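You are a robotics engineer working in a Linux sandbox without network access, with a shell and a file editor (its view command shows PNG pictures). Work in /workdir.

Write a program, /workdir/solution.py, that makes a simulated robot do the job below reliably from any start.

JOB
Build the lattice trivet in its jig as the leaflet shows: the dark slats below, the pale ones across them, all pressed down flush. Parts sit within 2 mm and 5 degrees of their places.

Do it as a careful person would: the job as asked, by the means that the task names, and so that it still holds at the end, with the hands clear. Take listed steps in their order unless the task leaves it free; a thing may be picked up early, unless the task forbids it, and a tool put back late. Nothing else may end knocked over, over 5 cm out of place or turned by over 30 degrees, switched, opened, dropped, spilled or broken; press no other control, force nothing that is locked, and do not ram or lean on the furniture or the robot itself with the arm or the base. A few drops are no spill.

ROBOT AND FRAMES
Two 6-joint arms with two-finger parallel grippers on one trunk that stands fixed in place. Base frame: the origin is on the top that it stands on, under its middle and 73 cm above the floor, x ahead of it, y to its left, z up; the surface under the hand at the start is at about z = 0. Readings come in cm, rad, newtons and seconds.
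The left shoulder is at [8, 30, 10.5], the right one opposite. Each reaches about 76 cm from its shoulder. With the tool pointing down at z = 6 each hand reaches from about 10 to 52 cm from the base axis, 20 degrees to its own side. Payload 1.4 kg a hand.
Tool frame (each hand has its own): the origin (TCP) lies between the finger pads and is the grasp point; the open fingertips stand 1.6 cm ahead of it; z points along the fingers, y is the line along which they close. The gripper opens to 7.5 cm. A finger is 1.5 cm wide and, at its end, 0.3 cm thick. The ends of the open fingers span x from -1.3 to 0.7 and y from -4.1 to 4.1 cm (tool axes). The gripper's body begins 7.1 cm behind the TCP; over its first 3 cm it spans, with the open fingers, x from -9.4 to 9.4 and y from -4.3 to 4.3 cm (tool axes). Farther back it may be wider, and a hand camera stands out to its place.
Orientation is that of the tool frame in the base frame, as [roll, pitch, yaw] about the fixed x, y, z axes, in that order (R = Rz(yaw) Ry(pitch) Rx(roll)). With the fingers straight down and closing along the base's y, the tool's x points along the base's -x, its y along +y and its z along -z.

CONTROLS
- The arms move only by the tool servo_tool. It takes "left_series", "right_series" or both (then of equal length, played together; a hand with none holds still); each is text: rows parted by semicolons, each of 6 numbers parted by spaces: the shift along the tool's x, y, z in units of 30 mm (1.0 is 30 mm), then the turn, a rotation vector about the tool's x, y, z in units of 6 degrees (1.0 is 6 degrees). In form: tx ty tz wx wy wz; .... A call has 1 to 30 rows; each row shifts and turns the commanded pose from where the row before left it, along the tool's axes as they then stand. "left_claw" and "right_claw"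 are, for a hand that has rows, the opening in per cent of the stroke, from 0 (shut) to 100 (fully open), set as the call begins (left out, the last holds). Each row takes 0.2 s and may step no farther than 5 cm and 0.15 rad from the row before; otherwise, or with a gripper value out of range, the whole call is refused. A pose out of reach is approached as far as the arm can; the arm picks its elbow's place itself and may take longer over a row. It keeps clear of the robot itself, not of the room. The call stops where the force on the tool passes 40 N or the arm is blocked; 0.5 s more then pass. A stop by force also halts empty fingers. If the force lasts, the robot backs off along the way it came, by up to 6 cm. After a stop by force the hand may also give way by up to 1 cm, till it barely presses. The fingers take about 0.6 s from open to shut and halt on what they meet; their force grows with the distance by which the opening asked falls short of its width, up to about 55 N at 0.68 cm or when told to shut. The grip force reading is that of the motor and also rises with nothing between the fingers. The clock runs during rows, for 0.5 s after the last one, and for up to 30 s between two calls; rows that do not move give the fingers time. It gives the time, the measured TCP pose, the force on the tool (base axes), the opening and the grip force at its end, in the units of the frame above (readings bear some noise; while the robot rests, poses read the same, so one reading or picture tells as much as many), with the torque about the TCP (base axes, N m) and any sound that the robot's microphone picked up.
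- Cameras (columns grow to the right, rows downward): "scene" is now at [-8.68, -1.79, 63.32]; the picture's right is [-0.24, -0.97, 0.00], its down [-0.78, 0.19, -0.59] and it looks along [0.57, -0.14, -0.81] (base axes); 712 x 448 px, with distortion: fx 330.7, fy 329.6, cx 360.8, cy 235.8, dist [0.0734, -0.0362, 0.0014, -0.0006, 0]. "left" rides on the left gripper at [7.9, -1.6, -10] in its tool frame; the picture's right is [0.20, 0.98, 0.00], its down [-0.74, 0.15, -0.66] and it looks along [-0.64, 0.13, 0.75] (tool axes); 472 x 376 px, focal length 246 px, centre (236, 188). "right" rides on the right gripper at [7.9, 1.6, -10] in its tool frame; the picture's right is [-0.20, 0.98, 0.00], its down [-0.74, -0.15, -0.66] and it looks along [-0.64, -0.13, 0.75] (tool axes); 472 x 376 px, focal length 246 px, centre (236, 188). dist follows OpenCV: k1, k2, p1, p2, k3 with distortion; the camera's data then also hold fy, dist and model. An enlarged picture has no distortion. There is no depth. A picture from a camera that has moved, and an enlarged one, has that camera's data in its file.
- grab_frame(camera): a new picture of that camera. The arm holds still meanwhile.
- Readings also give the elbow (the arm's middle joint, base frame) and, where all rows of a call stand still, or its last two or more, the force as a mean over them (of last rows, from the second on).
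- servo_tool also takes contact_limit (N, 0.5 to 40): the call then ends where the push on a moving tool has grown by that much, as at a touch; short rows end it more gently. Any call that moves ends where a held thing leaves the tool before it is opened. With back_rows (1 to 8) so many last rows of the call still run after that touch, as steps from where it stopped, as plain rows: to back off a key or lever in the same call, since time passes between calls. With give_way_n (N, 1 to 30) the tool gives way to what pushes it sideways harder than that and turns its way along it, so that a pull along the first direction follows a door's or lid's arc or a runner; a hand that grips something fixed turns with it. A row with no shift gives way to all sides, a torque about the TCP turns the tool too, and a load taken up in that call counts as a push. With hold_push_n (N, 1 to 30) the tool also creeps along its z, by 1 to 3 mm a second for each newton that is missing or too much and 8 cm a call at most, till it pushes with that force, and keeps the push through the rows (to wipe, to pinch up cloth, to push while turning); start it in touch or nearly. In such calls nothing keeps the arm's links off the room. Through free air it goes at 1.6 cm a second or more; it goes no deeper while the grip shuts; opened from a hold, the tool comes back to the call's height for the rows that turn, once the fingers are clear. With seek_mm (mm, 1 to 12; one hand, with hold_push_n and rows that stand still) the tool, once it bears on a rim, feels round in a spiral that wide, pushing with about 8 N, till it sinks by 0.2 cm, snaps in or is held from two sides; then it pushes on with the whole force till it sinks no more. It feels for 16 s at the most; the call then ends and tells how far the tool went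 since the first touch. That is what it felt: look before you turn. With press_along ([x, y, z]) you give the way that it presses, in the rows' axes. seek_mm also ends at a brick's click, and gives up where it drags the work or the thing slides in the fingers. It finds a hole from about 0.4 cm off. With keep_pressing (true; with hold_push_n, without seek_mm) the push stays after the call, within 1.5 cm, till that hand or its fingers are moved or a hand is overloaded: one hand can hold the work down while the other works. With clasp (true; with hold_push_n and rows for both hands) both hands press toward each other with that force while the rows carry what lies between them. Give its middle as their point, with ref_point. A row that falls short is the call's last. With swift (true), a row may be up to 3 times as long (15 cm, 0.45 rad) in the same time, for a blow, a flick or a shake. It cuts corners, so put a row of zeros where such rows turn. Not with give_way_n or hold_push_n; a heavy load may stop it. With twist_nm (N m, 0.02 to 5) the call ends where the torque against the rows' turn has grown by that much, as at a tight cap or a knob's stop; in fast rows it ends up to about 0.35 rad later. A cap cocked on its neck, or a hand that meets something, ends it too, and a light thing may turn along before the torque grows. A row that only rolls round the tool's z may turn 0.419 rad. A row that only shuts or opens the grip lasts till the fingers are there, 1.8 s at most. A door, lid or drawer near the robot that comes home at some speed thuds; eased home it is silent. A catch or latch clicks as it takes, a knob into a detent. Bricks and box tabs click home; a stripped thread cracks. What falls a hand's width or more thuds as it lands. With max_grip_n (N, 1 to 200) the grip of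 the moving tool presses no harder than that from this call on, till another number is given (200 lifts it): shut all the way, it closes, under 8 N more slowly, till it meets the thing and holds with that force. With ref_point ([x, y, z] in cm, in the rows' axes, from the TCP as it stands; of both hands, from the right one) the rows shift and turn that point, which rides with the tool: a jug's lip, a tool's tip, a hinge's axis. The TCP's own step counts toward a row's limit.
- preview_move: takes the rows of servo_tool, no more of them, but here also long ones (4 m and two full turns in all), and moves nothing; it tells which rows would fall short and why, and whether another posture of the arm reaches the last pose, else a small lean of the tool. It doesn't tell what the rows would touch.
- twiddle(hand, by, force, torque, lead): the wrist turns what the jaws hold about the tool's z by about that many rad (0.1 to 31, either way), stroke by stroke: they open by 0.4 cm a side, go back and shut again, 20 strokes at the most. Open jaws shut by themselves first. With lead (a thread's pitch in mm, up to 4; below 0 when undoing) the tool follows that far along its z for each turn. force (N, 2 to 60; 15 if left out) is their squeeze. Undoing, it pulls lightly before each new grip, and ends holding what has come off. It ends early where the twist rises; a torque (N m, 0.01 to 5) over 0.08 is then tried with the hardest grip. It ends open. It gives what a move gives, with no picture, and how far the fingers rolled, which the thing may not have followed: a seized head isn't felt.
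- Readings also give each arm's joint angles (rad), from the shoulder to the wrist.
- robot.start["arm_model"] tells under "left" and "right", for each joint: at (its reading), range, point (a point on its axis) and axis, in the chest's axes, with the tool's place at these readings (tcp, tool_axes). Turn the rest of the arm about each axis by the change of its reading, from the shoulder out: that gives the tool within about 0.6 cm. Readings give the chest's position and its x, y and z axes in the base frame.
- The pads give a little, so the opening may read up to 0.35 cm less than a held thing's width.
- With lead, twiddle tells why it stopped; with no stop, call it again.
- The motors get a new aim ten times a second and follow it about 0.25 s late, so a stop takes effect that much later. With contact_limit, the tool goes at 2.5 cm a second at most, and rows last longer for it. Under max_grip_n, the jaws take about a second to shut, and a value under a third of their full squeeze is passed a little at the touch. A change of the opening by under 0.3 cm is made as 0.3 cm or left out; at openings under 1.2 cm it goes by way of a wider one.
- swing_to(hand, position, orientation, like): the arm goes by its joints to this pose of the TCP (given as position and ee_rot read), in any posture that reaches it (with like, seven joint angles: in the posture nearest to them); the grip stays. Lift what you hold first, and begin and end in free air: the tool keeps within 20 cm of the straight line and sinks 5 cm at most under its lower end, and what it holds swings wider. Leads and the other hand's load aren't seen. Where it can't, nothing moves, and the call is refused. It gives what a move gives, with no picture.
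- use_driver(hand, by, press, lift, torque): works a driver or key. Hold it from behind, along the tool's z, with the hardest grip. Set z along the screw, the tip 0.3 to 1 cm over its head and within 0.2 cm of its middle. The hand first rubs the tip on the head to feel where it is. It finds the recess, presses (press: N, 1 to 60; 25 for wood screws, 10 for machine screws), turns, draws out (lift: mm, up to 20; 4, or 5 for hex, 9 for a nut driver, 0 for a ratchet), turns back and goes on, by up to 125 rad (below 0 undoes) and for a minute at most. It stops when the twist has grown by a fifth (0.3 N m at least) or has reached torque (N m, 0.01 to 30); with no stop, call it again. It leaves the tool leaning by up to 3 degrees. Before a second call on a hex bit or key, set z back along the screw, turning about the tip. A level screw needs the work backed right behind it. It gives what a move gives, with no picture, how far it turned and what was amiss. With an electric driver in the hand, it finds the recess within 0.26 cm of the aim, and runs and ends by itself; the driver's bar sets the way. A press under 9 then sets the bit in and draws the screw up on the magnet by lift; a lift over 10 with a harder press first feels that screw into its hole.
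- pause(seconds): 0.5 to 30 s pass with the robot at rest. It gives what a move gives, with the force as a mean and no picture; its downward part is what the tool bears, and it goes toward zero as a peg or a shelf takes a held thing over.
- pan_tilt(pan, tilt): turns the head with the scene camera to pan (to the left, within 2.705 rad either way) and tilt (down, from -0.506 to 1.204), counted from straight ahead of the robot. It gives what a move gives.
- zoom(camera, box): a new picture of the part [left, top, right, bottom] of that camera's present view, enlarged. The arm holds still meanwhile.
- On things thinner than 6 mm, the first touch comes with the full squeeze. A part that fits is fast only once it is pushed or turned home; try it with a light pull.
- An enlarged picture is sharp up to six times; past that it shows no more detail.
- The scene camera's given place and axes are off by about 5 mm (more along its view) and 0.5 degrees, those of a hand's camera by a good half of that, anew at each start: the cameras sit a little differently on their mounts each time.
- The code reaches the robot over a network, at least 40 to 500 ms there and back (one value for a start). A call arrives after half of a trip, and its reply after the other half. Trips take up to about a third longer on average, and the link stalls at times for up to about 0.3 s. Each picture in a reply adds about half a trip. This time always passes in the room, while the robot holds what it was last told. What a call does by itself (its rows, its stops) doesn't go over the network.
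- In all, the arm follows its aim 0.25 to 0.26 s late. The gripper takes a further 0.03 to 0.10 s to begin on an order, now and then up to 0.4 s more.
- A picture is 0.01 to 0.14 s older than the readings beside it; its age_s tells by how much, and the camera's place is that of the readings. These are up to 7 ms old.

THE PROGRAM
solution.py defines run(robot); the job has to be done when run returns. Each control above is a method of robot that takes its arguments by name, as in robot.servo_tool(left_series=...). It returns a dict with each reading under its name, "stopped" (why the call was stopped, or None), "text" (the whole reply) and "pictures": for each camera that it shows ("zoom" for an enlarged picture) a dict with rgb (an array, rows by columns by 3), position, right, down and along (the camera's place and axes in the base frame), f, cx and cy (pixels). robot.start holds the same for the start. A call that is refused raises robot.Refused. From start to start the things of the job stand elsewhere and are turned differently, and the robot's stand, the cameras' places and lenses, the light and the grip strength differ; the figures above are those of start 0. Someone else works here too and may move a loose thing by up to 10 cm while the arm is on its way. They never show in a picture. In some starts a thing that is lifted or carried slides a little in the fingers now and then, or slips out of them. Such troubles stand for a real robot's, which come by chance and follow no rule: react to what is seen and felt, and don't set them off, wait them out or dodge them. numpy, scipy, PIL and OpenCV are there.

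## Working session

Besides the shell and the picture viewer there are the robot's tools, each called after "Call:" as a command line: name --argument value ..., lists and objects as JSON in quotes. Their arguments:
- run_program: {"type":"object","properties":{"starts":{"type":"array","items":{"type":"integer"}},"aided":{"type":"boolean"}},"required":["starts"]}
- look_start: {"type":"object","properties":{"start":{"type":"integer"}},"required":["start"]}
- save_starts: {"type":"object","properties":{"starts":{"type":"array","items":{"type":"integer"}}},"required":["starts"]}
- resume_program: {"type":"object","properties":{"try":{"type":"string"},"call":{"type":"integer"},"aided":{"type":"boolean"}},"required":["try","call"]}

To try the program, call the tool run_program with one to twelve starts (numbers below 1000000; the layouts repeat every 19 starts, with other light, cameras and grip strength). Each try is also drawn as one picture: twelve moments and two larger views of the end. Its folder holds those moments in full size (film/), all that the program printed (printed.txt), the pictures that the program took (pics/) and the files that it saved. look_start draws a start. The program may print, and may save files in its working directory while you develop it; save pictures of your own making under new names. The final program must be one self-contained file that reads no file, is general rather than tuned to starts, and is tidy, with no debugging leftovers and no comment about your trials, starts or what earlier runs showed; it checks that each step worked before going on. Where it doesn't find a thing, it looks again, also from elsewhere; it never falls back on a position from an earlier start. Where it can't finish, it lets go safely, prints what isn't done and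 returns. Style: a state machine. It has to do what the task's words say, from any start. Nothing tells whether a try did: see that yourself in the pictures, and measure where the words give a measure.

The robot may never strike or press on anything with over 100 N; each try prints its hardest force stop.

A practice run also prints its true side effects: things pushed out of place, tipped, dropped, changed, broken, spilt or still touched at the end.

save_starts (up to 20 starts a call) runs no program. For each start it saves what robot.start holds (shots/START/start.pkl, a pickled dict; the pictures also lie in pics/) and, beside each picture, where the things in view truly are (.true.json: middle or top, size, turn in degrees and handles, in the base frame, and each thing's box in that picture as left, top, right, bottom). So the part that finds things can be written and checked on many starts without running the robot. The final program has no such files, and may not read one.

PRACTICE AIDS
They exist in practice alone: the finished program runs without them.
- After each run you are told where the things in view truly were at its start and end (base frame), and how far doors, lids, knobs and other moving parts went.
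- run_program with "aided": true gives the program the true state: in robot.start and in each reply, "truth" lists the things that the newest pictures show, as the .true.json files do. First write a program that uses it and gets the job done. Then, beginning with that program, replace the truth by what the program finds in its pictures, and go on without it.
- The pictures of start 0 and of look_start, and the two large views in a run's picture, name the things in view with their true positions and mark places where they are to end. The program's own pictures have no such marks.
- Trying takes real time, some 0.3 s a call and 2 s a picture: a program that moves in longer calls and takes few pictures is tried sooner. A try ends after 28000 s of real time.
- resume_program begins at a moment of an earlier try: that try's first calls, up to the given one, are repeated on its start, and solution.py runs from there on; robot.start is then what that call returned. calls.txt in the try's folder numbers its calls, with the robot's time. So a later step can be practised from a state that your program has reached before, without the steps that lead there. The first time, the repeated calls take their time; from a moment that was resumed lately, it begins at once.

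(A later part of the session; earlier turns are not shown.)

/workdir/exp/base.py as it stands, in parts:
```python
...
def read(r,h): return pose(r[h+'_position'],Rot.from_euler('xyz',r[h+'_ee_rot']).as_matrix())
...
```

Call:
run_program --starts '[100,101,102,103,104,105,106,107,108,109]'

```text
start 100: the program ran to its end; ended at 516 s after 300 calls; force stops 0; side effects: none; picture: runs/024_start100/film.png
truly, at the start (base frame, cm): trivet jig middle [40.0, -3.0, 2.0], turned -90.0 degrees; long walnut slat middle [35.8, 29.5, 2.0], turned 179.0 degrees; long walnut slat middle [36.0, 16.8, 2.0], turned -162.0 degrees; short walnut slat middle [49.2, 30.0, 2.0], turned 97.0 degrees; short walnut slat middle [39.1, 34.2, 2.0], turned 170.0 degrees; long maple slat middle [41.3, -22.7, 2.0], turned 1.0 degrees; long maple slat middle [40.4, -32.3, 2.0], turned 0.0 degrees; long maple slat middle [39.5, -37.1, 2.0], turned -1.0 degrees; short maple slat middle [36.1, -27.6, 2.0], turned -168.0 degrees; short maple slat middle [42.9, -44.0, 2.0], turned -165.0 degrees; dark slat board middle [38.7, 28.8, 0.5], turned -88.0 degrees; pale slat board middle [40.4, -32.3, 0.5], turned -91.0 degrees; orange featherboard middle [38.4, 56.0, 0.7], turned 1.0 degrees; new featherboard middle [38.4, 65.5, 0.7], turned -4.0 degrees; trivet leaflet middle [68.2, -3.6, 13.3], turned -90.0 degrees
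truly, at the end (base frame, cm): trivet jig middle [40.0, -3.0, 2.0], turned -90.0 degrees; long walnut slat middle [38.0, -3.0, 4.5], turned 90.0 degrees; long walnut slat middle [42.0, -3.0, 4.5], turned 90.0 degrees; short walnut slat middle [46.0, -3.0, 4.5], turned 90.0 degrees; short walnut slat middle [34.0, -3.0, 4.5], turned 90.0 degrees; long maple slat middle [39.9, 1.0, 4.5], turned 0.0 degrees; long maple slat middle [40.0, -3.0, 4.5], turned 0.0 degrees; long maple slat middle [39.9, -7.0, 4.5], turned 0.0 degrees; short maple slat middle [40.0, -11.0, 4.5], turned -180.0 degrees; short maple slat middle [39.9, 5.0, 4.5], turned 180.0 degrees; orange featherboard middle [38.4, 56.0, 0.7], turned 1.0 degrees; new featherboard middle [38.4, 65.5, 0.7], turned -4.0 degrees
The trivet is built.

start 101: the program ran to its end; ended at 559 s after 314 calls; force stops 0; side effects: none; picture: runs/024_start101/film.png
truly, at the start (base frame, cm): trivet jig middle [21.8, -4.9, 2.0], turned -20.0 degrees; long walnut slat middle [27.5, 30.5, 2.0], turned -2.0 degrees; long walnut slat middle [23.5, 16.2, 2.0], turned 174.0 degrees; short walnut slat middle [29.5, 24.5, 2.0], turned 2.0 degrees; short walnut slat middle [32.2, 39.7, 2.0], turned 71.0 degrees; long maple slat middle [30.5, -24.1, 2.0], turned 3.0 degrees; long maple slat middle [37.3, -32.1, 2.0], turned 6.0 degrees; long maple slat middle [22.7, -37.5, 2.0], turned -177.0 degrees; short maple slat middle [28.7, -47.1, 1.9], turned 109.0 degrees; short maple slat middle [36.4, -45.7, 2.0], turned 145.0 degrees; dark slat board middle [29.5, 27.5, 0.5], turned -90.0 degrees; pale slat board middle [29.9, -33.7, 0.5], turned -89.0 degrees; orange featherboard middle [28.4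, 56.0, 0.7], turned 1.0 degrees; trivet leaflet middle [57.4, -3.5, 13.3], turned -91.0 degrees; new featherboard middle [28.4, 65.5, 0.7], turned -4.0 degrees
truly, at the end (base frame, cm): trivet jig middle [21.8, -4.9, 2.0], turned -20.0 degrees; long walnut slat middle [22.4, -3.0, 4.5], turned -20.0 degrees; long walnut slat middle [21.1, -6.8, 4.5], turned 160.0 degrees; short walnut slat middle [23.8, 0.7, 4.5], turned -20.0 degrees; short walnut slat middle [19.7, -10.6, 4.5], turned -20.0 degrees; long maple slat middle [21.7, -4.9, 4.5], turned 70.0 degrees; long maple slat middle [18.0, -3.6, 4.5], turned 70.0 degrees; long maple slat middle [25.5, -6.3, 4.5], turned -110.0 degrees; short maple slat middle [14.2, -2.2, 4.5], turned -110.0 degrees; short maple slat middle [29.3, -7.6, 4.5], turned -110.0 degrees; orange featherboard middle [28.4, 56.0, 0.7], turned 1.0 degrees; new featherboard middle [28.4, 65.5, 0.7], turned -4.0 degrees; pale slat board middle [29.9, -33.7, 0.5], turned -89.0 degrees
Setback: the long pale slat does not go into its slot.
The trivet is built.

start 102: the program ran to its end; ended at 639 s after 353 calls; force stops 0; side effects: none; picture: runs/024_start102/film.png
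truly, at the start (base frame, cm): trivet jig middle [33.5, 11.6, 2.0], turned 23.0 degrees; long walnut slat middle [32.1, 54.0, 2.0], turned 57.0 degrees; long walnut slat middle [38.5, 33.8, 2.0], turned 0.0 degrees; short walnut slat middle [32.5, 38.5, 2.0], turned 1.0 degrees; short walnut slat middle [46.5, 53.2, 2.0], turned -14.0 degrees; long maple slat middle [36.6, -7.6, 2.0], turned 175.0 degrees; long maple slat middle [39.5, -18.5, 2.0], turned 1.0 degrees; long maple slat middle [38.7, -23.3, 2.0], turned 0.0 degrees; short maple slat middle [37.9, -13.7, 2.0], turned -1.0 degrees; short maple slat middle [31.6, -31.8, 1.1], turned 0.0 degrees; pale slat board middle [39.5, -18.5, 0.5], turned -90.0 degrees; dark slat board middle [39.5, 42.5, 0.5], turned -90.0 degrees; trivet leaflet middle [67.5, 12.7, 13.3], turned -92.0 degrees; orange featherboard middle [38.4, 71.0, 0.7], turned 1.0 degrees
truly, at the end (base frame, cm): trivet jig middle [33.5, 11.6, 2.0], turned 23.0 degrees; long walnut slat middle [34.2, 9.8, 4.5], turned 23.0 degrees; long walnut slat middle [32.6, 13.5, 4.5], turned 23.0 degrees; short walnut slat middle [31.1, 17.1, 4.5], turned 23.0 degrees; short walnut slat middle [35.8, 6.1, 4.5], turned 23.0 degrees; long maple slat middle [33.4, 11.6, 4.5], turned 113.0 degrees; long maple slat middle [37.1, 13.2, 4.5], turned 113.0 degrees; long maple slat middle [29.7, 10.0, 4.5], turned 113.0 degrees; short maple slat middle [40.8, 14.8, 4.5], turned -67.0 degrees; short maple slat middle [26.1, 8.5, 4.5], turned 113.0 degrees; orange featherboard middle [38.4, 71.0, 0.7], turned 1.0 degrees; dark slat board middle [39.5, 42.5, 0.5], turned -90.0 degrees; new featherboard middle [38.4, 80.5, 0.7], turned -4.0 degrees
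The trivet is built.

start 103: the program ran to its end; ended at 808 s after 443 calls; force stops 0; side effects: none; picture: runs/024_start103/film.png
truly, at the start (base frame, cm): trivet jig middle [40.0, 2.0, 2.0], turned -90.0 degrees; long walnut slat middle [41.3, 33.6, 2.0], turned -176.0 degrees; long walnut slat middle [46.3, 17.8, 0.6], turned -172.0 degrees; short walnut slat middle [38.8, 28.7, 2.0], turned 9.0 degrees; short walnut slat middle [34.4, 42.2, 2.0], turned -133.0 degrees; long maple slat middle [47.3, -22.2, 2.0], turned -88.0 degrees; long maple slat middle [33.8, -28.1, 2.0], turned -170.0 degrees; long maple slat middle [38.2, -33.3, 2.0], turned -1.0 degrees; short maple slat middle [33.9, -20.5, 2.0], turned 15.0 degrees; short maple slat middle [43.4, -44.1, 0.6], turned 0.0 degrees; dark slat board middle [38.4, 31.7, 0.5], turned -83.0 degrees; pale slat board middle [39.1, -28.6, 0.5], turned -91.0 degrees; orange featherboard middle [38.4, 61.0, 0.7], turned 1.0 degrees; trivet leaflet middle [67.9, 2.9, 13.3], turned -89.0 degrees; new featherboard middle [38.4, 70.5, 0.7], turned -4.0 degrees
truly, at the end (base frame, cm): trivet jig middle [45.9, 1.7, 2.0], turned -90.0 degrees; long walnut slat middle [43.9, 1.7, 4.5], turned 90.0 degrees; long walnut slat middle [47.9, 1.7, 4.5], turned 90.0 degrees; short walnut slat middle [51.9, 1.7, 4.5], turned 90.0 degrees; short walnut slat middle [39.9, 1.7, 4.5], turned 90.0 degrees; long maple slat middle [45.9, 5.7, 4.5], turned -180.0 degrees; long maple slat middle [45.9, -2.3, 4.5], turned -180.0 degrees; long maple slat middle [45.9, 1.7, 4.5], turned 0.0 degrees; short maple slat middle [45.9, -6.3, 4.5], turned 0.0 degrees; short maple slat middle [45.9, 9.7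, 4.5], turned 0.0 degrees; orange featherboard middle [38.4, 61.0, 0.7], turned 1.0 degrees; new featherboard middle [38.4, 70.5, 0.7], turned -4.0 degrees
Setback: the right hand does not see the jig where it was.
Setback: a long pale slat does not sit in its place.
The trivet is built.

start 104: the program ran to its end; ended at 685 s after 361 calls; force stops 0; side effects: none; picture: runs/024_start104/film.png
truly, at the start (base frame, cm): trivet jig middle [34.2, 5.6, 2.0], turned -80.0 degrees; long walnut slat middle [31.5, 40.8, 2.0], turned -178.0 degrees; long walnut slat middle [32.9, 26.8, 2.0], turned 3.0 degrees; short walnut slat middle [33.6, 32.6, 2.0], turned 5.0 degrees; short walnut slat middle [27.0, 36.5, 2.0], turned -1.0 degrees; long maple slat middle [35.3, -13.9, 2.0], turned 2.0 degrees; long maple slat middle [34.5, -23.5, 2.0], turned 1.0 degrees; long maple slat middle [32.2, -28.7, 2.0], turned -4.0 degrees; short maple slat middle [37.3, -18.0, 2.0], turned 16.0 degrees; short maple slat middle [40.2, -38.8, 1.1], turned 166.0 degrees; dark slat board middle [33.5, 35.6, 0.5], turned -87.0 degrees; pale slat board middle [34.5, -23.5, 0.5], turned -90.0 degrees; trivet leaflet middle [62.5, 7.0, 13.3], turned -90.0 degrees; orange featherboard middle [33.4, 66.0, 0.7], turned 1.0 degrees
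truly, at the end (base frame, cm): trivet jig middle [26.7, 7.0, 2.0], turned -76.0 degrees; long walnut slat middle [24.8, 6.5, 4.5], turned 104.0 degrees; long walnut slat middle [28.6, 7.5, 4.5], turned -76.0 degrees; short walnut slat middle [32.5, 8.4, 4.5], turned -76.0 degrees; short walnut slat middle [20.9, 5.5, 4.5], turned -76.0 degrees; long maple slat middle [25.7, 10.9, 4.5], turned 14.0 degrees; long maple slat middle [27.7, 3.1, 4.5], turned 14.0 degrees; long maple slat middle [26.7, 7.0, 4.5], turned 14.0 degrees; short maple slat middle [28.6, -0.8, 4.5], turned 14.0 degrees; short maple slat middle [24.8, 14.8, 4.5], turned 14.0 degrees; orange featherboard middle [33.4, 66.0, 0.7], turned 1.0 degrees; new featherboard middle [33.4, 75.5, 0.7], turned -4.0 degrees; dark slat board middle [33.5, 35.6, 0.5], turned -87.0 degrees
Setback: the left hand does not see the jig where it was.
The trivet is built.

start 105: the program ran to its end; ended at 547 s after 318 calls; force stops 0; side effects: none; picture: runs/024_start105/film.png
truly, at the start (base frame, cm): trivet jig middle [32.3, 1.9, 2.0], turned -113.0 degrees; long walnut slat middle [37.5, 35.5, 2.0], turned -2.0 degrees; long walnut slat middle [38.5, 23.8, 2.0], turned 0.0 degrees; short walnut slat middle [39.5, 29.5, 2.0], turned 2.0 degrees; short walnut slat middle [41.0, 44.5, 2.0], turned 177.0 degrees; long maple slat middle [40.3, -18.9, 2.0], turned 2.0 degrees; long maple slat middle [39.5, -28.5, 2.0], turned 1.0 degrees; long maple slat middle [35.0, -41.9, 1.9], turned -88.0 degrees; short maple slat middle [43.4, -23.6, 2.0], turned -14.0 degrees; short maple slat middle [42.3, -39.0, 2.0], turned 44.0 degrees; dark slat board middle [39.5, 32.5, 0.5], turned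 -90.0 degrees; pale slat board middle [39.5, -28.5, 0.5], turned -90.0 degrees; orange featherboard middle [38.4, 61.0, 0.7], turned 1.0 degrees; trivet leaflet middle [66.3, 3.6, 13.3], turned -90.0 degrees; new featherboard middle [38.4, 70.5, 0.7], turned -4.0 degrees
truly, at the end (base frame, cm): trivet jig middle [32.3, 1.9, 2.0], turned -113.0 degrees; long walnut slat middle [30.4, 2.7, 4.5], turned -113.0 degrees; long walnut slat middle [34.1, 1.1, 4.5], turned -113.0 degrees; short walnut slat middle [26.8, 4.2, 4.5], turned -113.0 degrees; short walnut slat middle [37.9, -0.4, 4.5], turned 67.0 degrees; long maple slat middle [33.8, 5.6, 4.5], turned -22.0 degrees; long maple slat middle [32.3, 1.9, 4.5], turned -22.0 degrees; long maple slat middle [30.7, -1.8, 4.5], turned -22.0 degrees; short maple slat middle [29.2, -5.5, 4.5], turned -22.0 degrees; short maple slat middle [35.4, 9.3, 4.5], turned 157.0 degrees; orange featherboard middle [38.4, 61.0, 0.7], turned 1.0 degrees; new featherboard middle [38.4, 70.5, 0.7], turned -4.0 degrees
The trivet is built.

start 106: the program ran to its end; ended at 489 s after 321 calls; force stops 0; side effects: none; picture: runs/024_start106/film.png
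truly, at the start (base frame, cm): trivet jig middle [41.9, -3.7, 2.0], turned 100.0 degrees; long walnut slat middle [32.5, 26.6, 2.0], turned 0.0 degrees; long walnut slat middle [39.2, 17.7, 2.0], turned 2.0 degrees; short walnut slat middle [40.0, 23.4, 2.0], turned 4.0 degrees; short walnut slat middle [48.1, 34.5, 2.0], turned -6.0 degrees; long maple slat middle [37.9, -23.9, 2.0], turned 0.0 degrees; long maple slat middle [36.7, -33.4, 2.0], turned -1.0 degrees; long maple slat middle [35.7, -38.2, 2.0], turned -2.0 degrees; short maple slat middle [46.5, -27.8, 2.0], turned -178.0 degrees; short maple slat middle [40.0, -42.1, 2.0], turned -11.0 degrees; dark slat board middle [39.9, 26.4, 0.5], turned -88.0 degrees; pale slat board middle [36.7, -33.4, 0.5], turned -92.0 degrees; orange featherboard middle [38.4, 56.0, 0.7], turned 1.0 degrees; new featherboard middle [38.4, 65.5, 0.7], turned -4.0 degrees; trivet leaflet middle [67.2, -2.4, 13.3], turned -90.0 degrees
truly, at the end (base frame, cm): trivet jig middle [41.9, -3.7, 2.0], turned 100.0 degrees; long walnut slat middle [39.9, -4.1, 4.5], turned -80.0 degrees; long walnut slat middle [43.8, -3.4, 4.5], turned -80.0 degrees; short walnut slat middle [36.0, -4.8, 4.5], turned -80.0 degrees; short walnut slat middle [47.8, -2.6, 4.5], turned -80.0 degrees; long maple slat middle [42.6, -7.7, 4.5], turned 11.0 degrees; long maple slat middle [41.9, -3.8, 4.5], turned 11.0 degrees; long maple slat middle [41.1, 0.2, 4.5], turned 11.0 degrees; short maple slat middle [40.4, 4.1, 4.5], turned -170.0 degrees; short maple slat middle [43.3, -11.6, 4.5], turned 10.0 degrees; orange featherboard middle [38.4, 56.0, 0.7], turned 1.0 degrees; new featherboard middle [38.4, 65.5, 0.7], turned -4.0 degrees
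Setback: the short dark slat is not where it was.
The trivet is built.

start 107: the program ran to its end; ended at 471 s after 301 calls; force stops 0; side effects: none; picture: runs/024_start107/film.png
truly, at the start (base frame, cm): trivet jig middle [38.1, -0.8, 2.0], turned 180.0 degrees; long walnut slat middle [36.7, 33.2, 2.0], turned -9.0 degrees; long walnut slat middle [36.3, 21.4, 2.0], turned -7.0 degrees; short walnut slat middle [38.0, 27.0, 2.0], turned -5.0 degrees; short walnut slat middle [37.3, 40.2, 2.0], turned -170.0 degrees; long maple slat middle [36.3, -19.7, 2.0], turned 0.0 degrees; long maple slat middle [34.0, -41.2, 2.0], turned 3.0 degrees; long maple slat middle [34.1, -34.0, 2.0], turned -2.0 degrees; short maple slat middle [33.7, -24.4, 2.0], turned -3.0 degrees; short maple slat middle [37.7, -28.4, 2.0], turned 2.0 degrees; dark slat board middle [38.4, 29.9, 0.5], turned -97.0 degrees; pale slat board middle [35.1, -29.2, 0.5], turned -92.0 degrees; orange featherboard middle [38.4, 61.0, 0.7], turned 1.0 degrees; trivet leaflet middle [66.8, 2.9, 13.3], turned -91.0 degrees; new featherboard middle [38.4, 70.5, 0.7], turned -4.0 degrees
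truly, at the end (base frame, cm): trivet jig middle [38.1, -0.8, 2.0], turned 180.0 degrees; long walnut slat middle [38.1, 1.2, 4.5], turned 0.0 degrees; long walnut slat middle [38.0, -2.8, 4.5], turned 0.0 degrees; short walnut slat middle [38.1, 5.2, 4.5], turned 0.0 degrees; short walnut slat middle [38.0, -6.8, 4.5], turned 180.0 degrees; long maple slat middle [42.1, -0.8, 4.5], turned 90.0 degrees; long maple slat middle [34.0, -0.8, 4.5], turned 90.0 degrees; long maple slat middle [38.0, -0.8, 4.5], turned 90.0 degrees; short maple slat middle [30.0, -0.8, 4.5], turned 90.0 degrees; short maple slat middle [46.0, -0.9, 4.5], turned 90.0 degrees; orange featherboard middle [38.4, 61.0, 0.7], turned 1.0 degrees; new featherboard middle [38.4, 70.5, 0.7], turned -4.0 degrees
The trivet is built.

start 108: the program ran to its end; ended at 746 s after 328 calls; force stops 0; side effects: none; picture: runs/024_start108/film.png
truly, at the start (base frame, cm): trivet jig middle [35.3, 7.2, 2.0], turned -84.0 degrees; long walnut slat middle [36.2, 47.0, 2.0], turned -170.0 degrees; long walnut slat middle [37.6, 33.3, 2.0], turned 177.0 degrees; short walnut slat middle [36.3, 37.3, 2.0], turned 4.0 degrees; short walnut slat middle [39.4, 25.3, 0.6], turned -180.0 degrees; long maple slat middle [38.3, -14.4, 2.0], turned 2.0 degrees; long maple slat middle [38.1, -20.7, 2.0], turned -20.0 degrees; long maple slat middle [32.5, -31.0, 2.0], turned 1.0 degrees; short maple slat middle [48.1, -9.5, 0.6], turned -177.0 degrees; short maple slat middle [44.4, -34.6, 2.0], turned -8.0 degrees; pale slat board middle [37.6, -24.0, 0.5], turned -90.0 degrees; dark slat board middle [36.2, 40.3, 0.5], turned -88.0 degrees; trivet leaflet middle [67.0, 5.6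, 13.3], turned -87.0 degrees; orange featherboard middle [38.4, 66.0, 0.7], turned 1.0 degrees
truly, at the end (base frame, cm): trivet jig middle [35.3, 7.2, 2.0], turned -84.0 degrees; long walnut slat middle [37.3, 7.4, 4.5], turned 96.0 degrees; long walnut slat middle [33.3, 7.0, 4.5], turned 96.0 degrees; short walnut slat middle [29.3, 6.5, 4.5], turned -84.0 degrees; short walnut slat middle [41.2, 7.8, 4.5], turned -84.0 degrees; long maple slat middle [34.8, 11.1, 4.5], turned 6.0 degrees; long maple slat middle [35.7, 3.2, 4.5], turned 6.0 degrees; long maple slat middle [35.2, 7.2, 4.5], turned 6.0 degrees; short maple slat middle [34.4, 15.1, 4.5], turned 6.0 degrees; short maple slat middle [36.1, -0.8, 4.5], turned 6.0 degrees; orange featherboard middle [38.4, 66.0, 0.7], turned 1.0 degrees; new featherboard middle [38.4, 75.5, 0.7], turned -4.0 degrees; dark slat board middle [36.2, 40.3, 0.5], turned -88.0 degrees
The trivet is built.

start 109: the program ran to its end; ended at 617 s after 374 calls; force stops 0; side effects: none; picture: runs/024_start109/film.png
truly, at the start (base frame, cm): trivet jig middle [40.0, -3.0, 2.0], turned -90.0 degrees; long walnut slat middle [36.8, 30.6, 2.0], turned -1.0 degrees; long walnut slat middle [38.1, 18.9, 2.0], turned 1.0 degrees; short walnut slat middle [38.9, 24.7, 2.0], turned 3.0 degrees; short walnut slat middle [33.1, 38.2, 2.0], turned -137.0 degrees; long maple slat middle [34.8, -19.8, 1.7], turned -177.0 degrees; long maple slat middle [36.0, -34.2, 2.0], turned -10.0 degrees; long maple slat middle [34.5, -42.5, 2.0], turned 172.0 degrees; short maple slat middle [48.4, -25.0, 2.0], turned 27.0 degrees; short maple slat middle [32.5, -45.5, 2.0], turned -14.0 degrees; dark slat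 board middle [38.9, 27.7, 0.5], turned -89.0 degrees; pale slat board middle [36.0, -34.2, 0.5], turned -101.0 degrees; orange featherboard middle [38.4, 56.0, 0.7], turned 1.0 degrees; trivet leaflet middle [67.3, -3.9, 13.3], turned -90.0 degrees; new featherboard middle [38.4, 65.5, 0.7], turned -4.0 degrees
truly, at the end (base frame, cm): trivet jig middle [40.0, -3.0, 2.0], turned -90.0 degrees; long walnut slat middle [38.0, -3.0, 4.5], turned -90.0 degrees; long walnut slat middle [42.0, -3.1, 4.5], turned -90.0 degrees; short walnut slat middle [46.0, -3.1, 4.5], turned -90.0 degrees; short walnut slat middle [34.0, -3.1, 4.5], turned 90.0 degrees; long maple slat middle [39.9, -7.1, 4.5], turned -180.0 degrees; long maple slat middle [39.9, -3.1, 4.5], turned 0.0 degrees; long maple slat middle [39.9, 0.9, 4.5], turned -180.0 degrees; short maple slat middle [39.9, 4.9, 4.5], turned 0.0 degrees; short maple slat middle [39.9, -11.1, 4.5], turned 0.0 degrees; orange featherboard middle [38.4, 56.0, 0.7], turned 1.0 degrees; new featherboard middle [38.4, 65.5, 0.7], turned -4.0 degrees; pale slat board middle [36.0, -34.2, 0.5], turned -101.0 degrees
Setback: the long dark slat does not sit flush.
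Setback: a long dark slat does not sit in its place.
The trivet is built.
```

```bash
cd /workdir; ls runs/024_start103 | head -20; cat > tmp/meas.py <<'E'
import re,sys,glob,numpy as np
for d in sorted(glob.glob('/workdir/runs/%s*'%sys.argv[1])):
    txt=''
    for f in glob.glob(d+'/*.txt'):
        t=open(f,errors='ignore').read()
        if 'truly, at the end' in t: txt=t
    print(d[-12:], bool(txt))
E
python tmp/meas.py 024
```

```text
calls.txt
film
film.png
pics
printed.txt
solution.py
024_start100 False
024_start101 False
024_start102 False
024_start103 False
024_start104 False
024_start105 False
024_start106 False
024_start107 False
024_start108 False
024_start109 False
```

View /workdir/runs/024_start103/film.png

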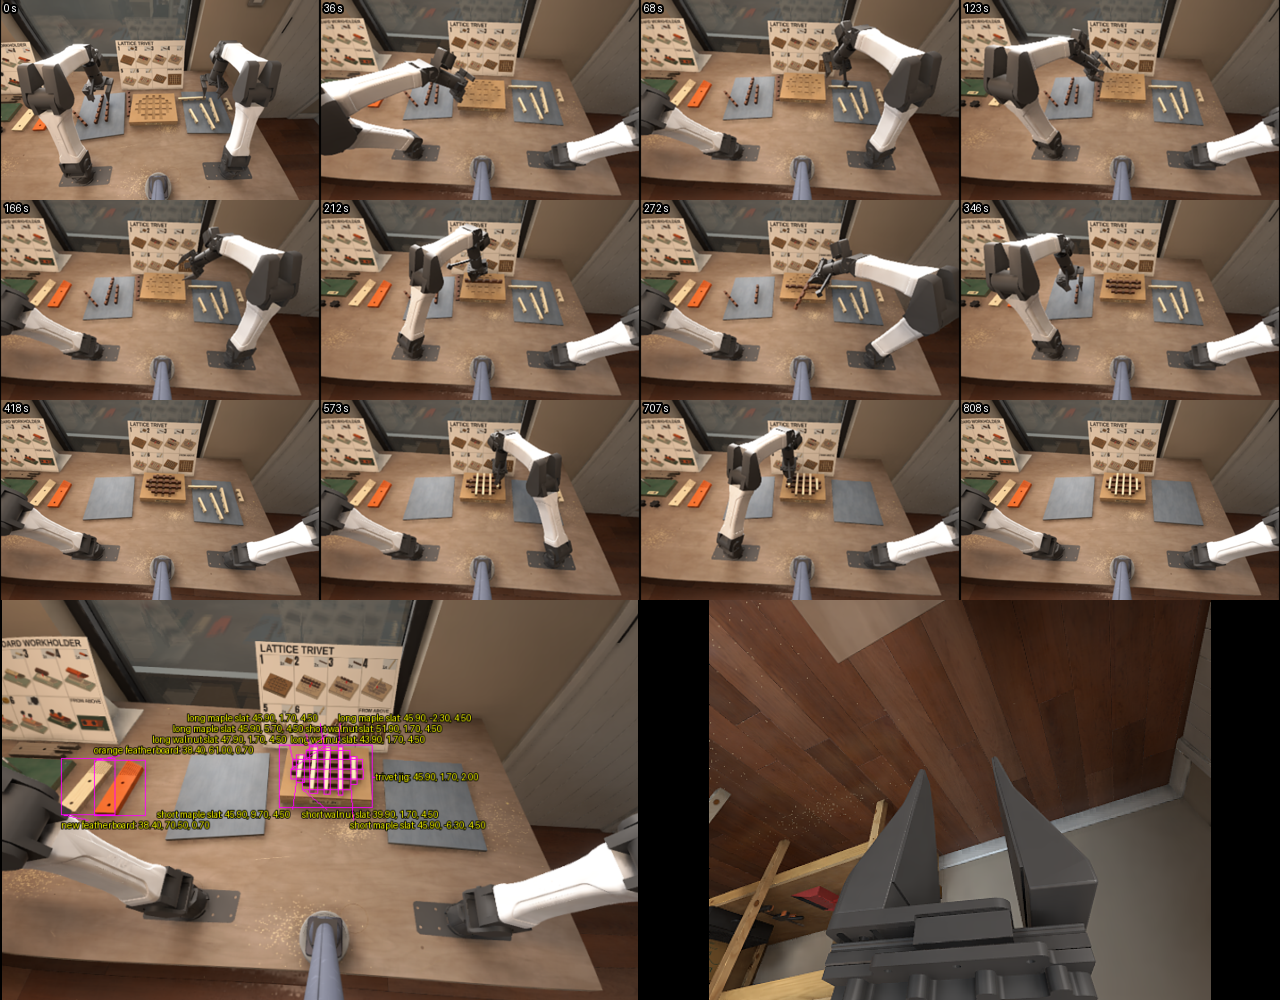

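View /workdir/runs/024_start104/film.png

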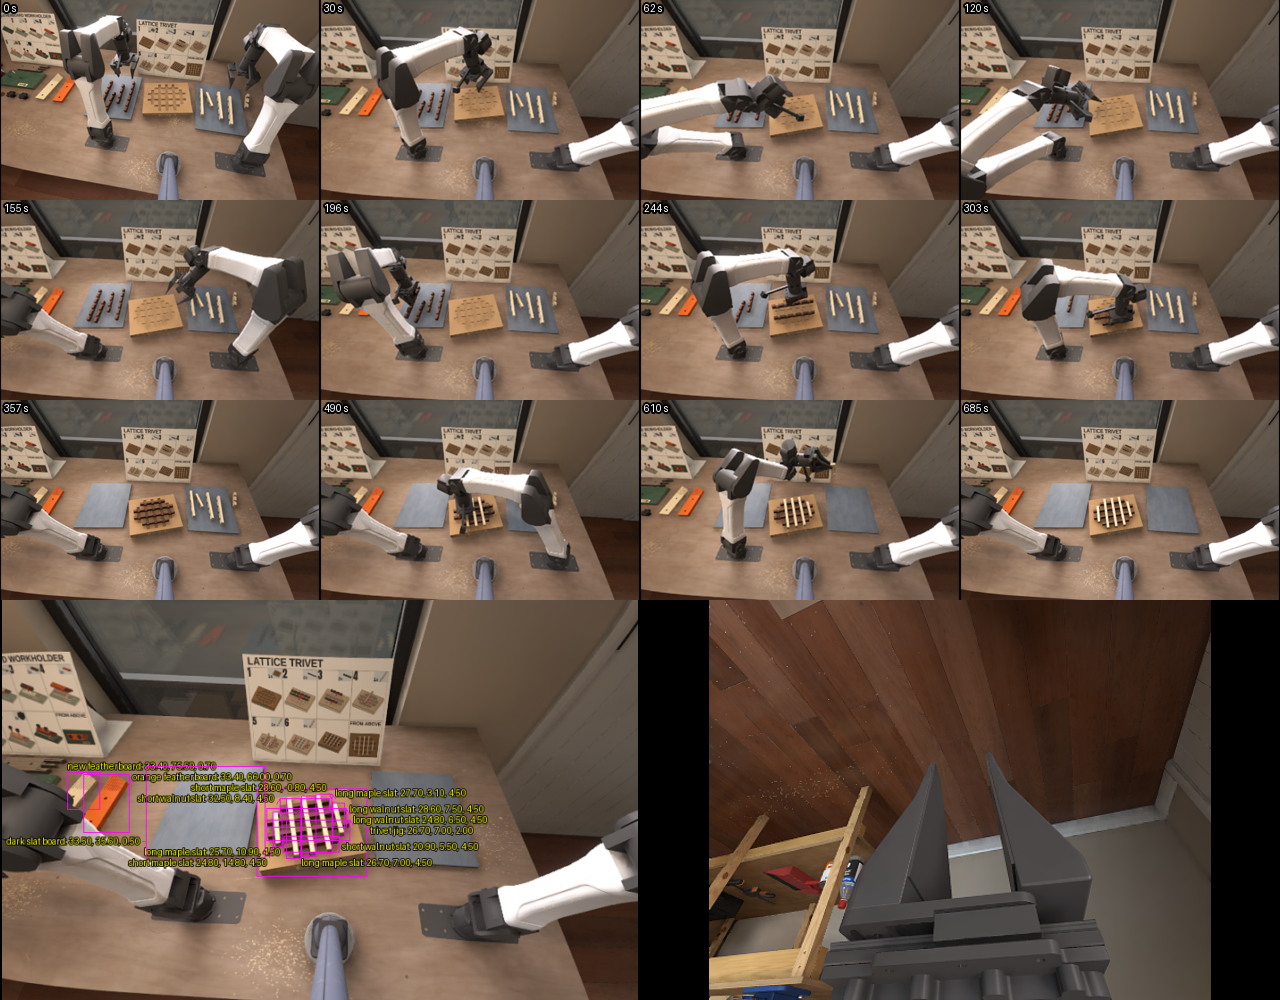

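```bash
cd /workdir; cat > tmp/meas.py <<'E'
import numpy as np
# jig x,y,turn ; then slats x,y,turn in the order LD LD SD SD LP LP LP SP SP (all read z = 4.5)
D={100:[(40,-3,-90),(38,-3,90),(42,-3,90),(46,-3,90),(34,-3,90),(39.9,1,0),(40,-3,0),(39.9,-7,0),(40,-11,-180),(39.9,5,180)],
101:[(21.8,-4.9,-20),(22.4,-3,-20),(21.1,-6.8,160),(23.8,.7,-20),(19.7,-10.6,-20),(21.7,-4.9,70),(18,-3.6,70),(25.5,-6.3,-110),(14.2,-2.2,-110),(29.3,-7.6,-110)],
102:[(33.5,11.6,23),(34.2,9.8,23),(32.6,13.5,23),(31.1,17.1,23),(35.8,6.1,23),(33.4,11.6,113),(37.1,13.2,113),(29.7,10,113),(40.8,14.8,-67),(26.1,8.5,113)],
103:[(45.9,1.7,-90),(43.9,1.7,90),(47.9,1.7,90),(51.9,1.7,90),(39.9,1.7,90),(45.9,5.7,-180),(45.9,-2.3,-180),(45.9,1.7,0),(45.9,-6.3,0),(45.9,9.7,0)],
104:[(26.7,7,-76),(24.8,6.5,104),(28.6,7.5,-76),(32.5,8.4,-76),(20.9,5.5,-76),(25.7,10.9,14),(27.7,3.1,14),(26.7,7,14),(28.6,-.8,14),(24.8,14.8,14)],
105:[(32.3,1.9,-113),(30.4,2.7,-113),(34.1,1.1,-113),(26.8,4.2,-113),(37.9,-.4,67),(33.8,5.6,-22),(32.3,1.9,-22),(30.7,-1.8,-22),(29.2,-5.5,-22),(35.4,9.3,157)],
106:[(41.9,-3.7,100),(39.9,-4.1,-80),(43.8,-3.4,-80),(36,-4.8,-80),(47.8,-2.6,-80),(42.6,-7.7,11),(41.9,-3.8,11),(41.1,.2,11),(40.4,4.1,-170),(43.3,-11.6,10)],
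107:[(38.1,-.8,180),(38.1,1.2,0),(38,-2.8,0),(38.1,5.2,0),(38,-6.8,180),(42.1,-.8,90),(34,-.8,90),(38,-.8,90),(30,-.8,90),(46,-.9,90)],
108:[(35.3,7.2,-84),(37.3,7.4,96),(33.3,7,96),(29.3,6.5,-84),(41.2,7.8,-84),(34.8,11.1,6),(35.7,3.2,6),(35.2,7.2,6),(34.4,15.1,6),(36.1,-.8,6)],
109:[(40,-3,-90),(38,-3,-90),(42,-3.1,-90),(46,-3.1,-90),(34,-3.1,90),(39.9,-7.1,-180),(39.9,-3.1,0),(39.9,.9,-180),(39.9,4.9,0),(39.9,-11.1,0)]}
P=[[(0,2),(0,-2)]]*2+[[(0,6),(0,-6)]]*2+[[(0,0),(4,0),(-4,0)]]*3+[[(8,0),(-8,0)]]*2
for s,(j,*sl) in D.items():
    a=np.radians(j[2]);R=np.array([[np.cos(a),np.sin(a)],[-np.sin(a),np.cos(a)]]);e=[];an=[];used=set()
    for k,(x,y,t) in enumerate(sl):
        p=R@(np.array([x,y])-j[:2]);q=min(P[k],key=lambda q:np.linalg.norm(p-q));used.add(q)
        e.append(np.linalg.norm(p-q));an.append(abs((t-j[2]-90*(k>3)+90)%180-90))
    print(s,'slots',len(used),'max off %.1f mm'%(10*max(e)),'max turn',max(an))
E
python tmp/meas.py; head -5 runs/024_start109/calls.txt | cut -c1-300; for s in 101 103 106 109; do echo $s; ls runs/024_start$s/pics | wc -l; grep -c . runs/024_start$s/calls.txt; cat runs/024_start$s/printed.txt; done; ls runs/024_start109/pics | head
```

```text
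100 slots 9 max off 1.0 mm max turn 0
101 slots 9 max off 1.0 mm max turn 0
102 slots 9 max off 1.3 mm max turn 0
103 slots 9 max off 0.0 mm max turn 0
104 slots 9 max off 0.6 mm max turn 0
105 slots 9 max off 0.9 mm max turn 1
106 slots 9 max off 1.4 mm max turn 1
107 slots 9 max off 1.4 mm max turn 0
108 slots 9 max off 1.1 mm max turn 0
109 slots 9 max off 1.4 mm max turn 0
1 5.0 s servo_tool
2 10.0 s servo_tool
3 11.2 s pan_tilt
4 11.3 s grab_frame
5 11.5 s zoom
101
218
314
Setback: the long pale slat does not go into its slot.
The trivet is built.
103
290
443
Setback: the right hand does not see the jig where it was.
Setback: a long pale slat does not sit in its place.
The trivet is built.
106
226
321
Setback: the short dark slat is not where it was.
The trivet is built.
109
254
374
Setback: the long dark slat does not sit flush.
Setback: a long dark slat does not sit in its place.
The trivet is built.
000_left.json
000_left.png
000_right.json
000_right.png
000_scene.json
000_scene.png
005_scene.json
005_scene.png
006_zoom.json
006_zoom.png
```

View /workdir/runs/024_start109/film.png

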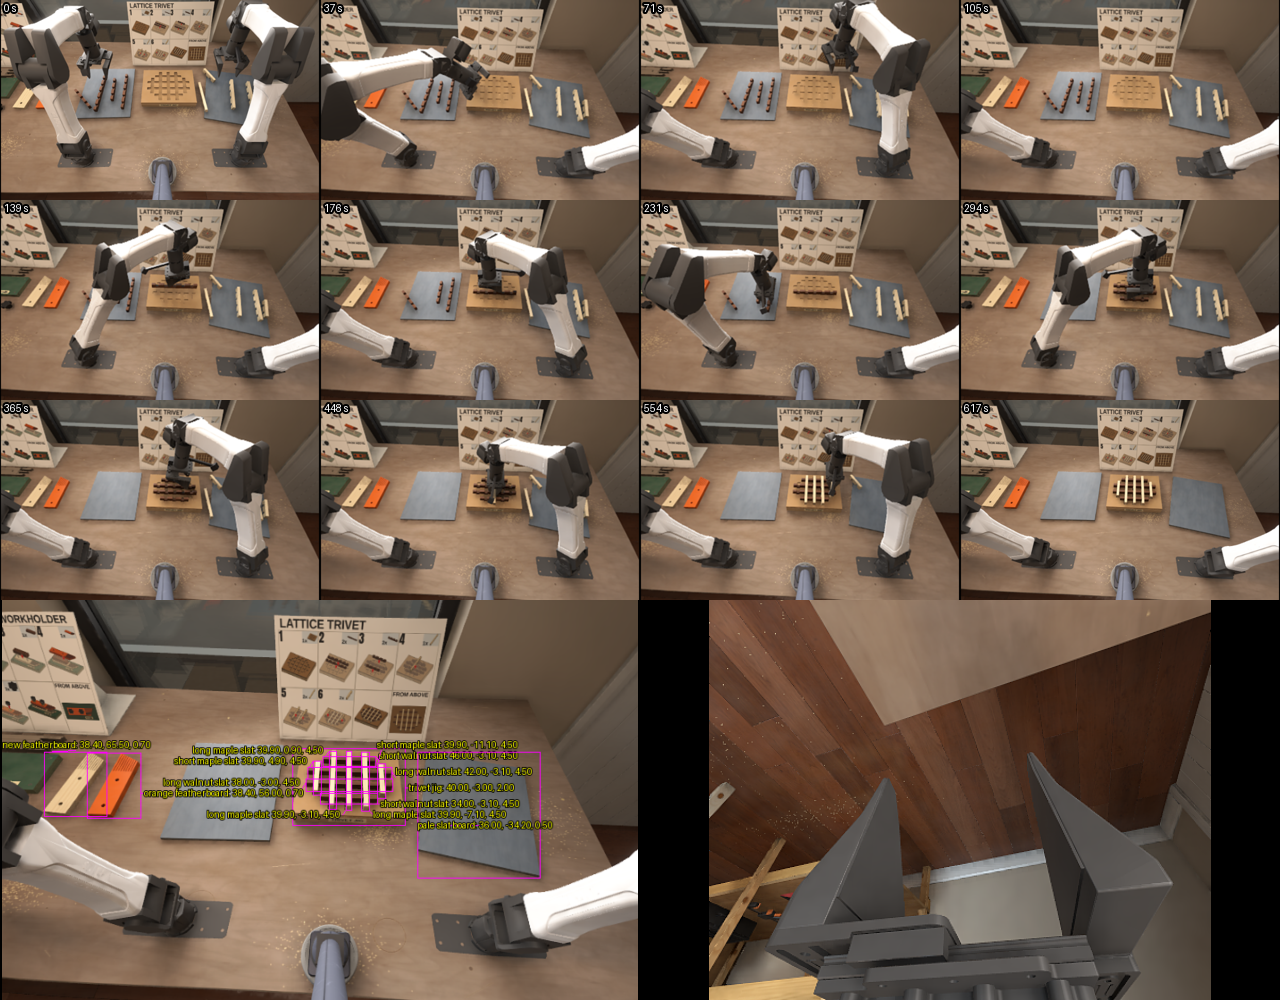

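View /workdir/runs/024_start101/film.png

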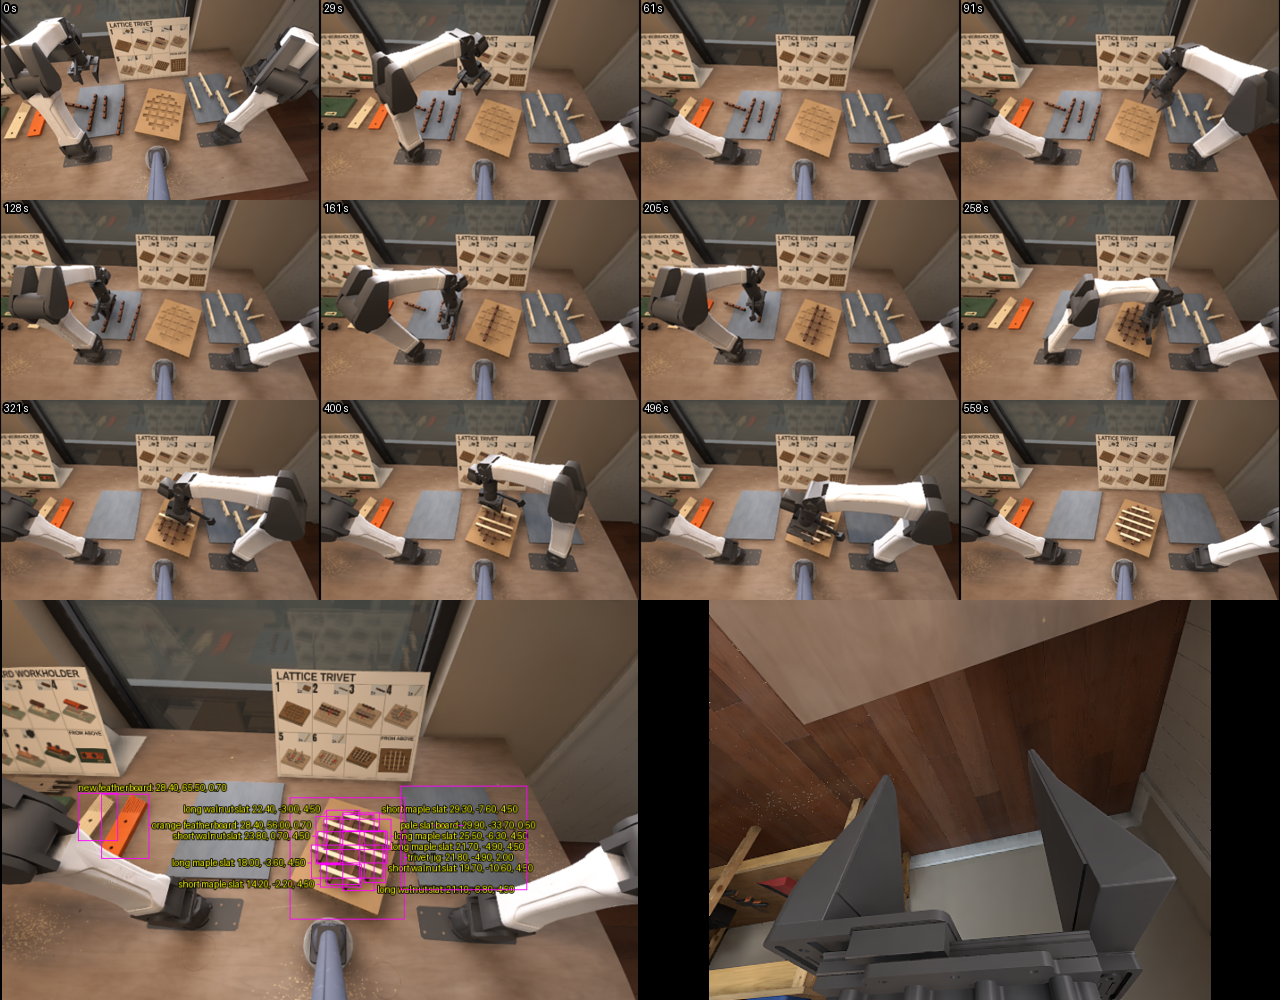

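```bash
cd /workdir; for s in 109 103 101 106; do echo == $s; awk '{printf "%s:%s:%s ", $1,int($2),substr($4,1,4)} END{print ""}' runs/024_start$s/calls.txt | tr ' ' '\n' | grep -E "pan_|paus" | tr '\n' ' '; echo; ls runs/024_start$s/pics | grep -E "(left|right).png" | sed 's/.png//;s/_left/L/;s/_right/R/' | tr '\n' ' '; echo; done
```

```text
== 109
3:11:pan_ 39:107:pan_ 188:345:pan_ 224:403:pan_ 367:616:pan_ 
000L 000R 015L 018L 020L 024L 027L 034R 037R 039R 043R 046R 060L 064L 070L 073L 075L 081L 086L 093R 096R 100R 102R 105R 110R 115R 123R 129R 134L 136L 141L 143L 147L 152L 157L 160L 163L 167L 170L 172L 178L 184L 186L 189L 193L 196L 198L 208L 214L 228R 230R 234R 236R 238R 247R 252R 264R 268R 272R 274R 276R 284R 290R 292R 295R 299R 301R 305R 312R 317R 319R 321R 326R 328R 330R 342R 348R 350R 352R 356R 358R 361R 367R 372R 374R 376R 380R 382R 384R 397R 402R 
== 103
3:11:pan_ 28:72:paus 33:85:pan_ 69:181:pan_ 204:418:pan_ 390:738:pan_ 436:807:pan_ 
000L 000R 015L 018L 020L 024L 027L 034R 053L 056L 058L 062L 064L 071R 074R 076R 080R 082R 096L 098L 102L 105L 107L 113L 119L 121L 125L 130L 132L 135R 144R 146R 149R 154R 160R 165L 169L 174L 177L 179L 185L 190L 193L 195L 199L 201L 207L 210L 214L 218L 221L 225L 230L 243R 245R 250R 252R 254R 262R 268R 270R 272R 276R 278R 281R 290R 295R 297R 299R 305R 308R 311R 322R 327R 329R 331R 335R 337R 339R 349R 354R 356R 361R 367R 370R 374L 383L 386L 393L 396L 400L 402L 404L 422L 427L 440L 444L 449L 451L 454L 469L 474L 
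== 101
3:11:pan_ 37:102:pan_ 148:283:pan_ 307:556:pan_ 
000L 000R 016L 019L 022L 025L 027L 034R 037R 041R 043R 046R 059L 061L 066L 069L 072L 079L 085L 087L 090L 094L 097L 100L 106L 111L 114L 119L 125L 127L 130L 140L 146L 148L 152L 156L 158L 161L 166L 171L 185R 187R 191R 193R 196R 202R 207R 210R 213R 217R 219R 222R 232R 238R 240R 242R 246R 249R 251R 256R 258R 263R 265R 267R 278R 283R 285R 288R 293R 295R 297R 303R 309R 312R 316R 321R 324R 326R 337R 342R 
== 106
3:11:pan_ 39:103:pan_ 109:196:paus 113:205:pan_ 170:292:pan_ 314:488:pan_ 
000L 000R 015L 018L 020L 024L 027L 034R 037R 039R 043R 046R 060L 063L 068L 071L 073L 083L 089L 091L 094L 098L 101L 104L 118L 124L 126L 129L 145L 147L 151L 154L 157L 162L 168L 170L 173L 178L 180L 183L 188L 194L 208R 210R 214R 216R 218R 228R 233R 235R 239R 244R 246R 249R 259R 264R 266R 270R 276R 278R 280R 290R 295R 297R 299R 303R 306R 308R 315R 320R 322R 325R 330R 332R 334R 342R 348R 
```

```bash
cd /workdir; cat > tmp/grid.py <<'E'
import sys,glob,cv2,numpy as np
run,cols,out=sys.argv[1],int(sys.argv[2]),sys.argv[3];ims=[]
for n in sys.argv[4:]:
    f=glob.glob('/workdir/runs/%s/pics/%03d_*.png'%(run,int(n)))[0];im=cv2.resize(cv2.imread(f),(472,376))
    cv2.putText(im,f.split('/')[-1][:-4],(4,20),0,.7,(0,255,255),2);ims.append(im)
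ims+=[ims[0]*0]*(-len(ims)%cols)
cv2.imwrite(out,np.vstack([np.hstack(ims[i:i+cols]) for i in range(0,len(ims),cols)]))
E
ls runs/024_start109/pics | grep zoom.png | tr '\n' ' '; ls runs/024_start103/pics | grep zoom.png | tr '\n' ' '
python tmp/grid.py 024_start109 4 tmp/a.png 73 75 81 86 93 96 115 123 129 228 230 234; python tmp/grid.py 024_start101 4 tmp/b.png 238 240 242 246 249 251 256 258 263 265 267 278
```

```text
006_zoom.png 007_zoom.png 008_zoom.png 009_zoom.png 010_zoom.png 011_zoom.png 052_zoom.png 053_zoom.png 054_zoom.png 055_zoom.png 056_zoom.png 057_zoom.png 219_zoom.png 220_zoom.png 221_zoom.png 222_zoom.png 223_zoom.png 224_zoom.png 257_zoom.png 258_zoom.png 259_zoom.png 260_zoom.png 261_zoom.png 262_zoom.png 408_zoom.png 409_zoom.png 410_zoom.png 411_zoom.png 412_zoom.png 413_zoom.png 006_zoom.png 007_zoom.png 008_zoom.png 009_zoom.png 010_zoom.png 011_zoom.png 044_zoom.png 045_zoom.png 046_zoom.png 047_zoom.png 048_zoom.png 049_zoom.png 088_zoom.png 089_zoom.png 090_zoom.png 091_zoom.png 092_zoom.png 093_zoom.png 236_zoom.png 237_zoom.png 238_zoom.png 239_zoom.png 240_zoom.png 241_zoom.png 432_zoom.png 433_zoom.png 434_zoom.png 435_zoom.png 436_zoom.png 437_zoom.png 479_zoom.png 480_zoom.png 481_zoom.png 482_zoom.png 483_zoom.png 484_zoom.png 
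```

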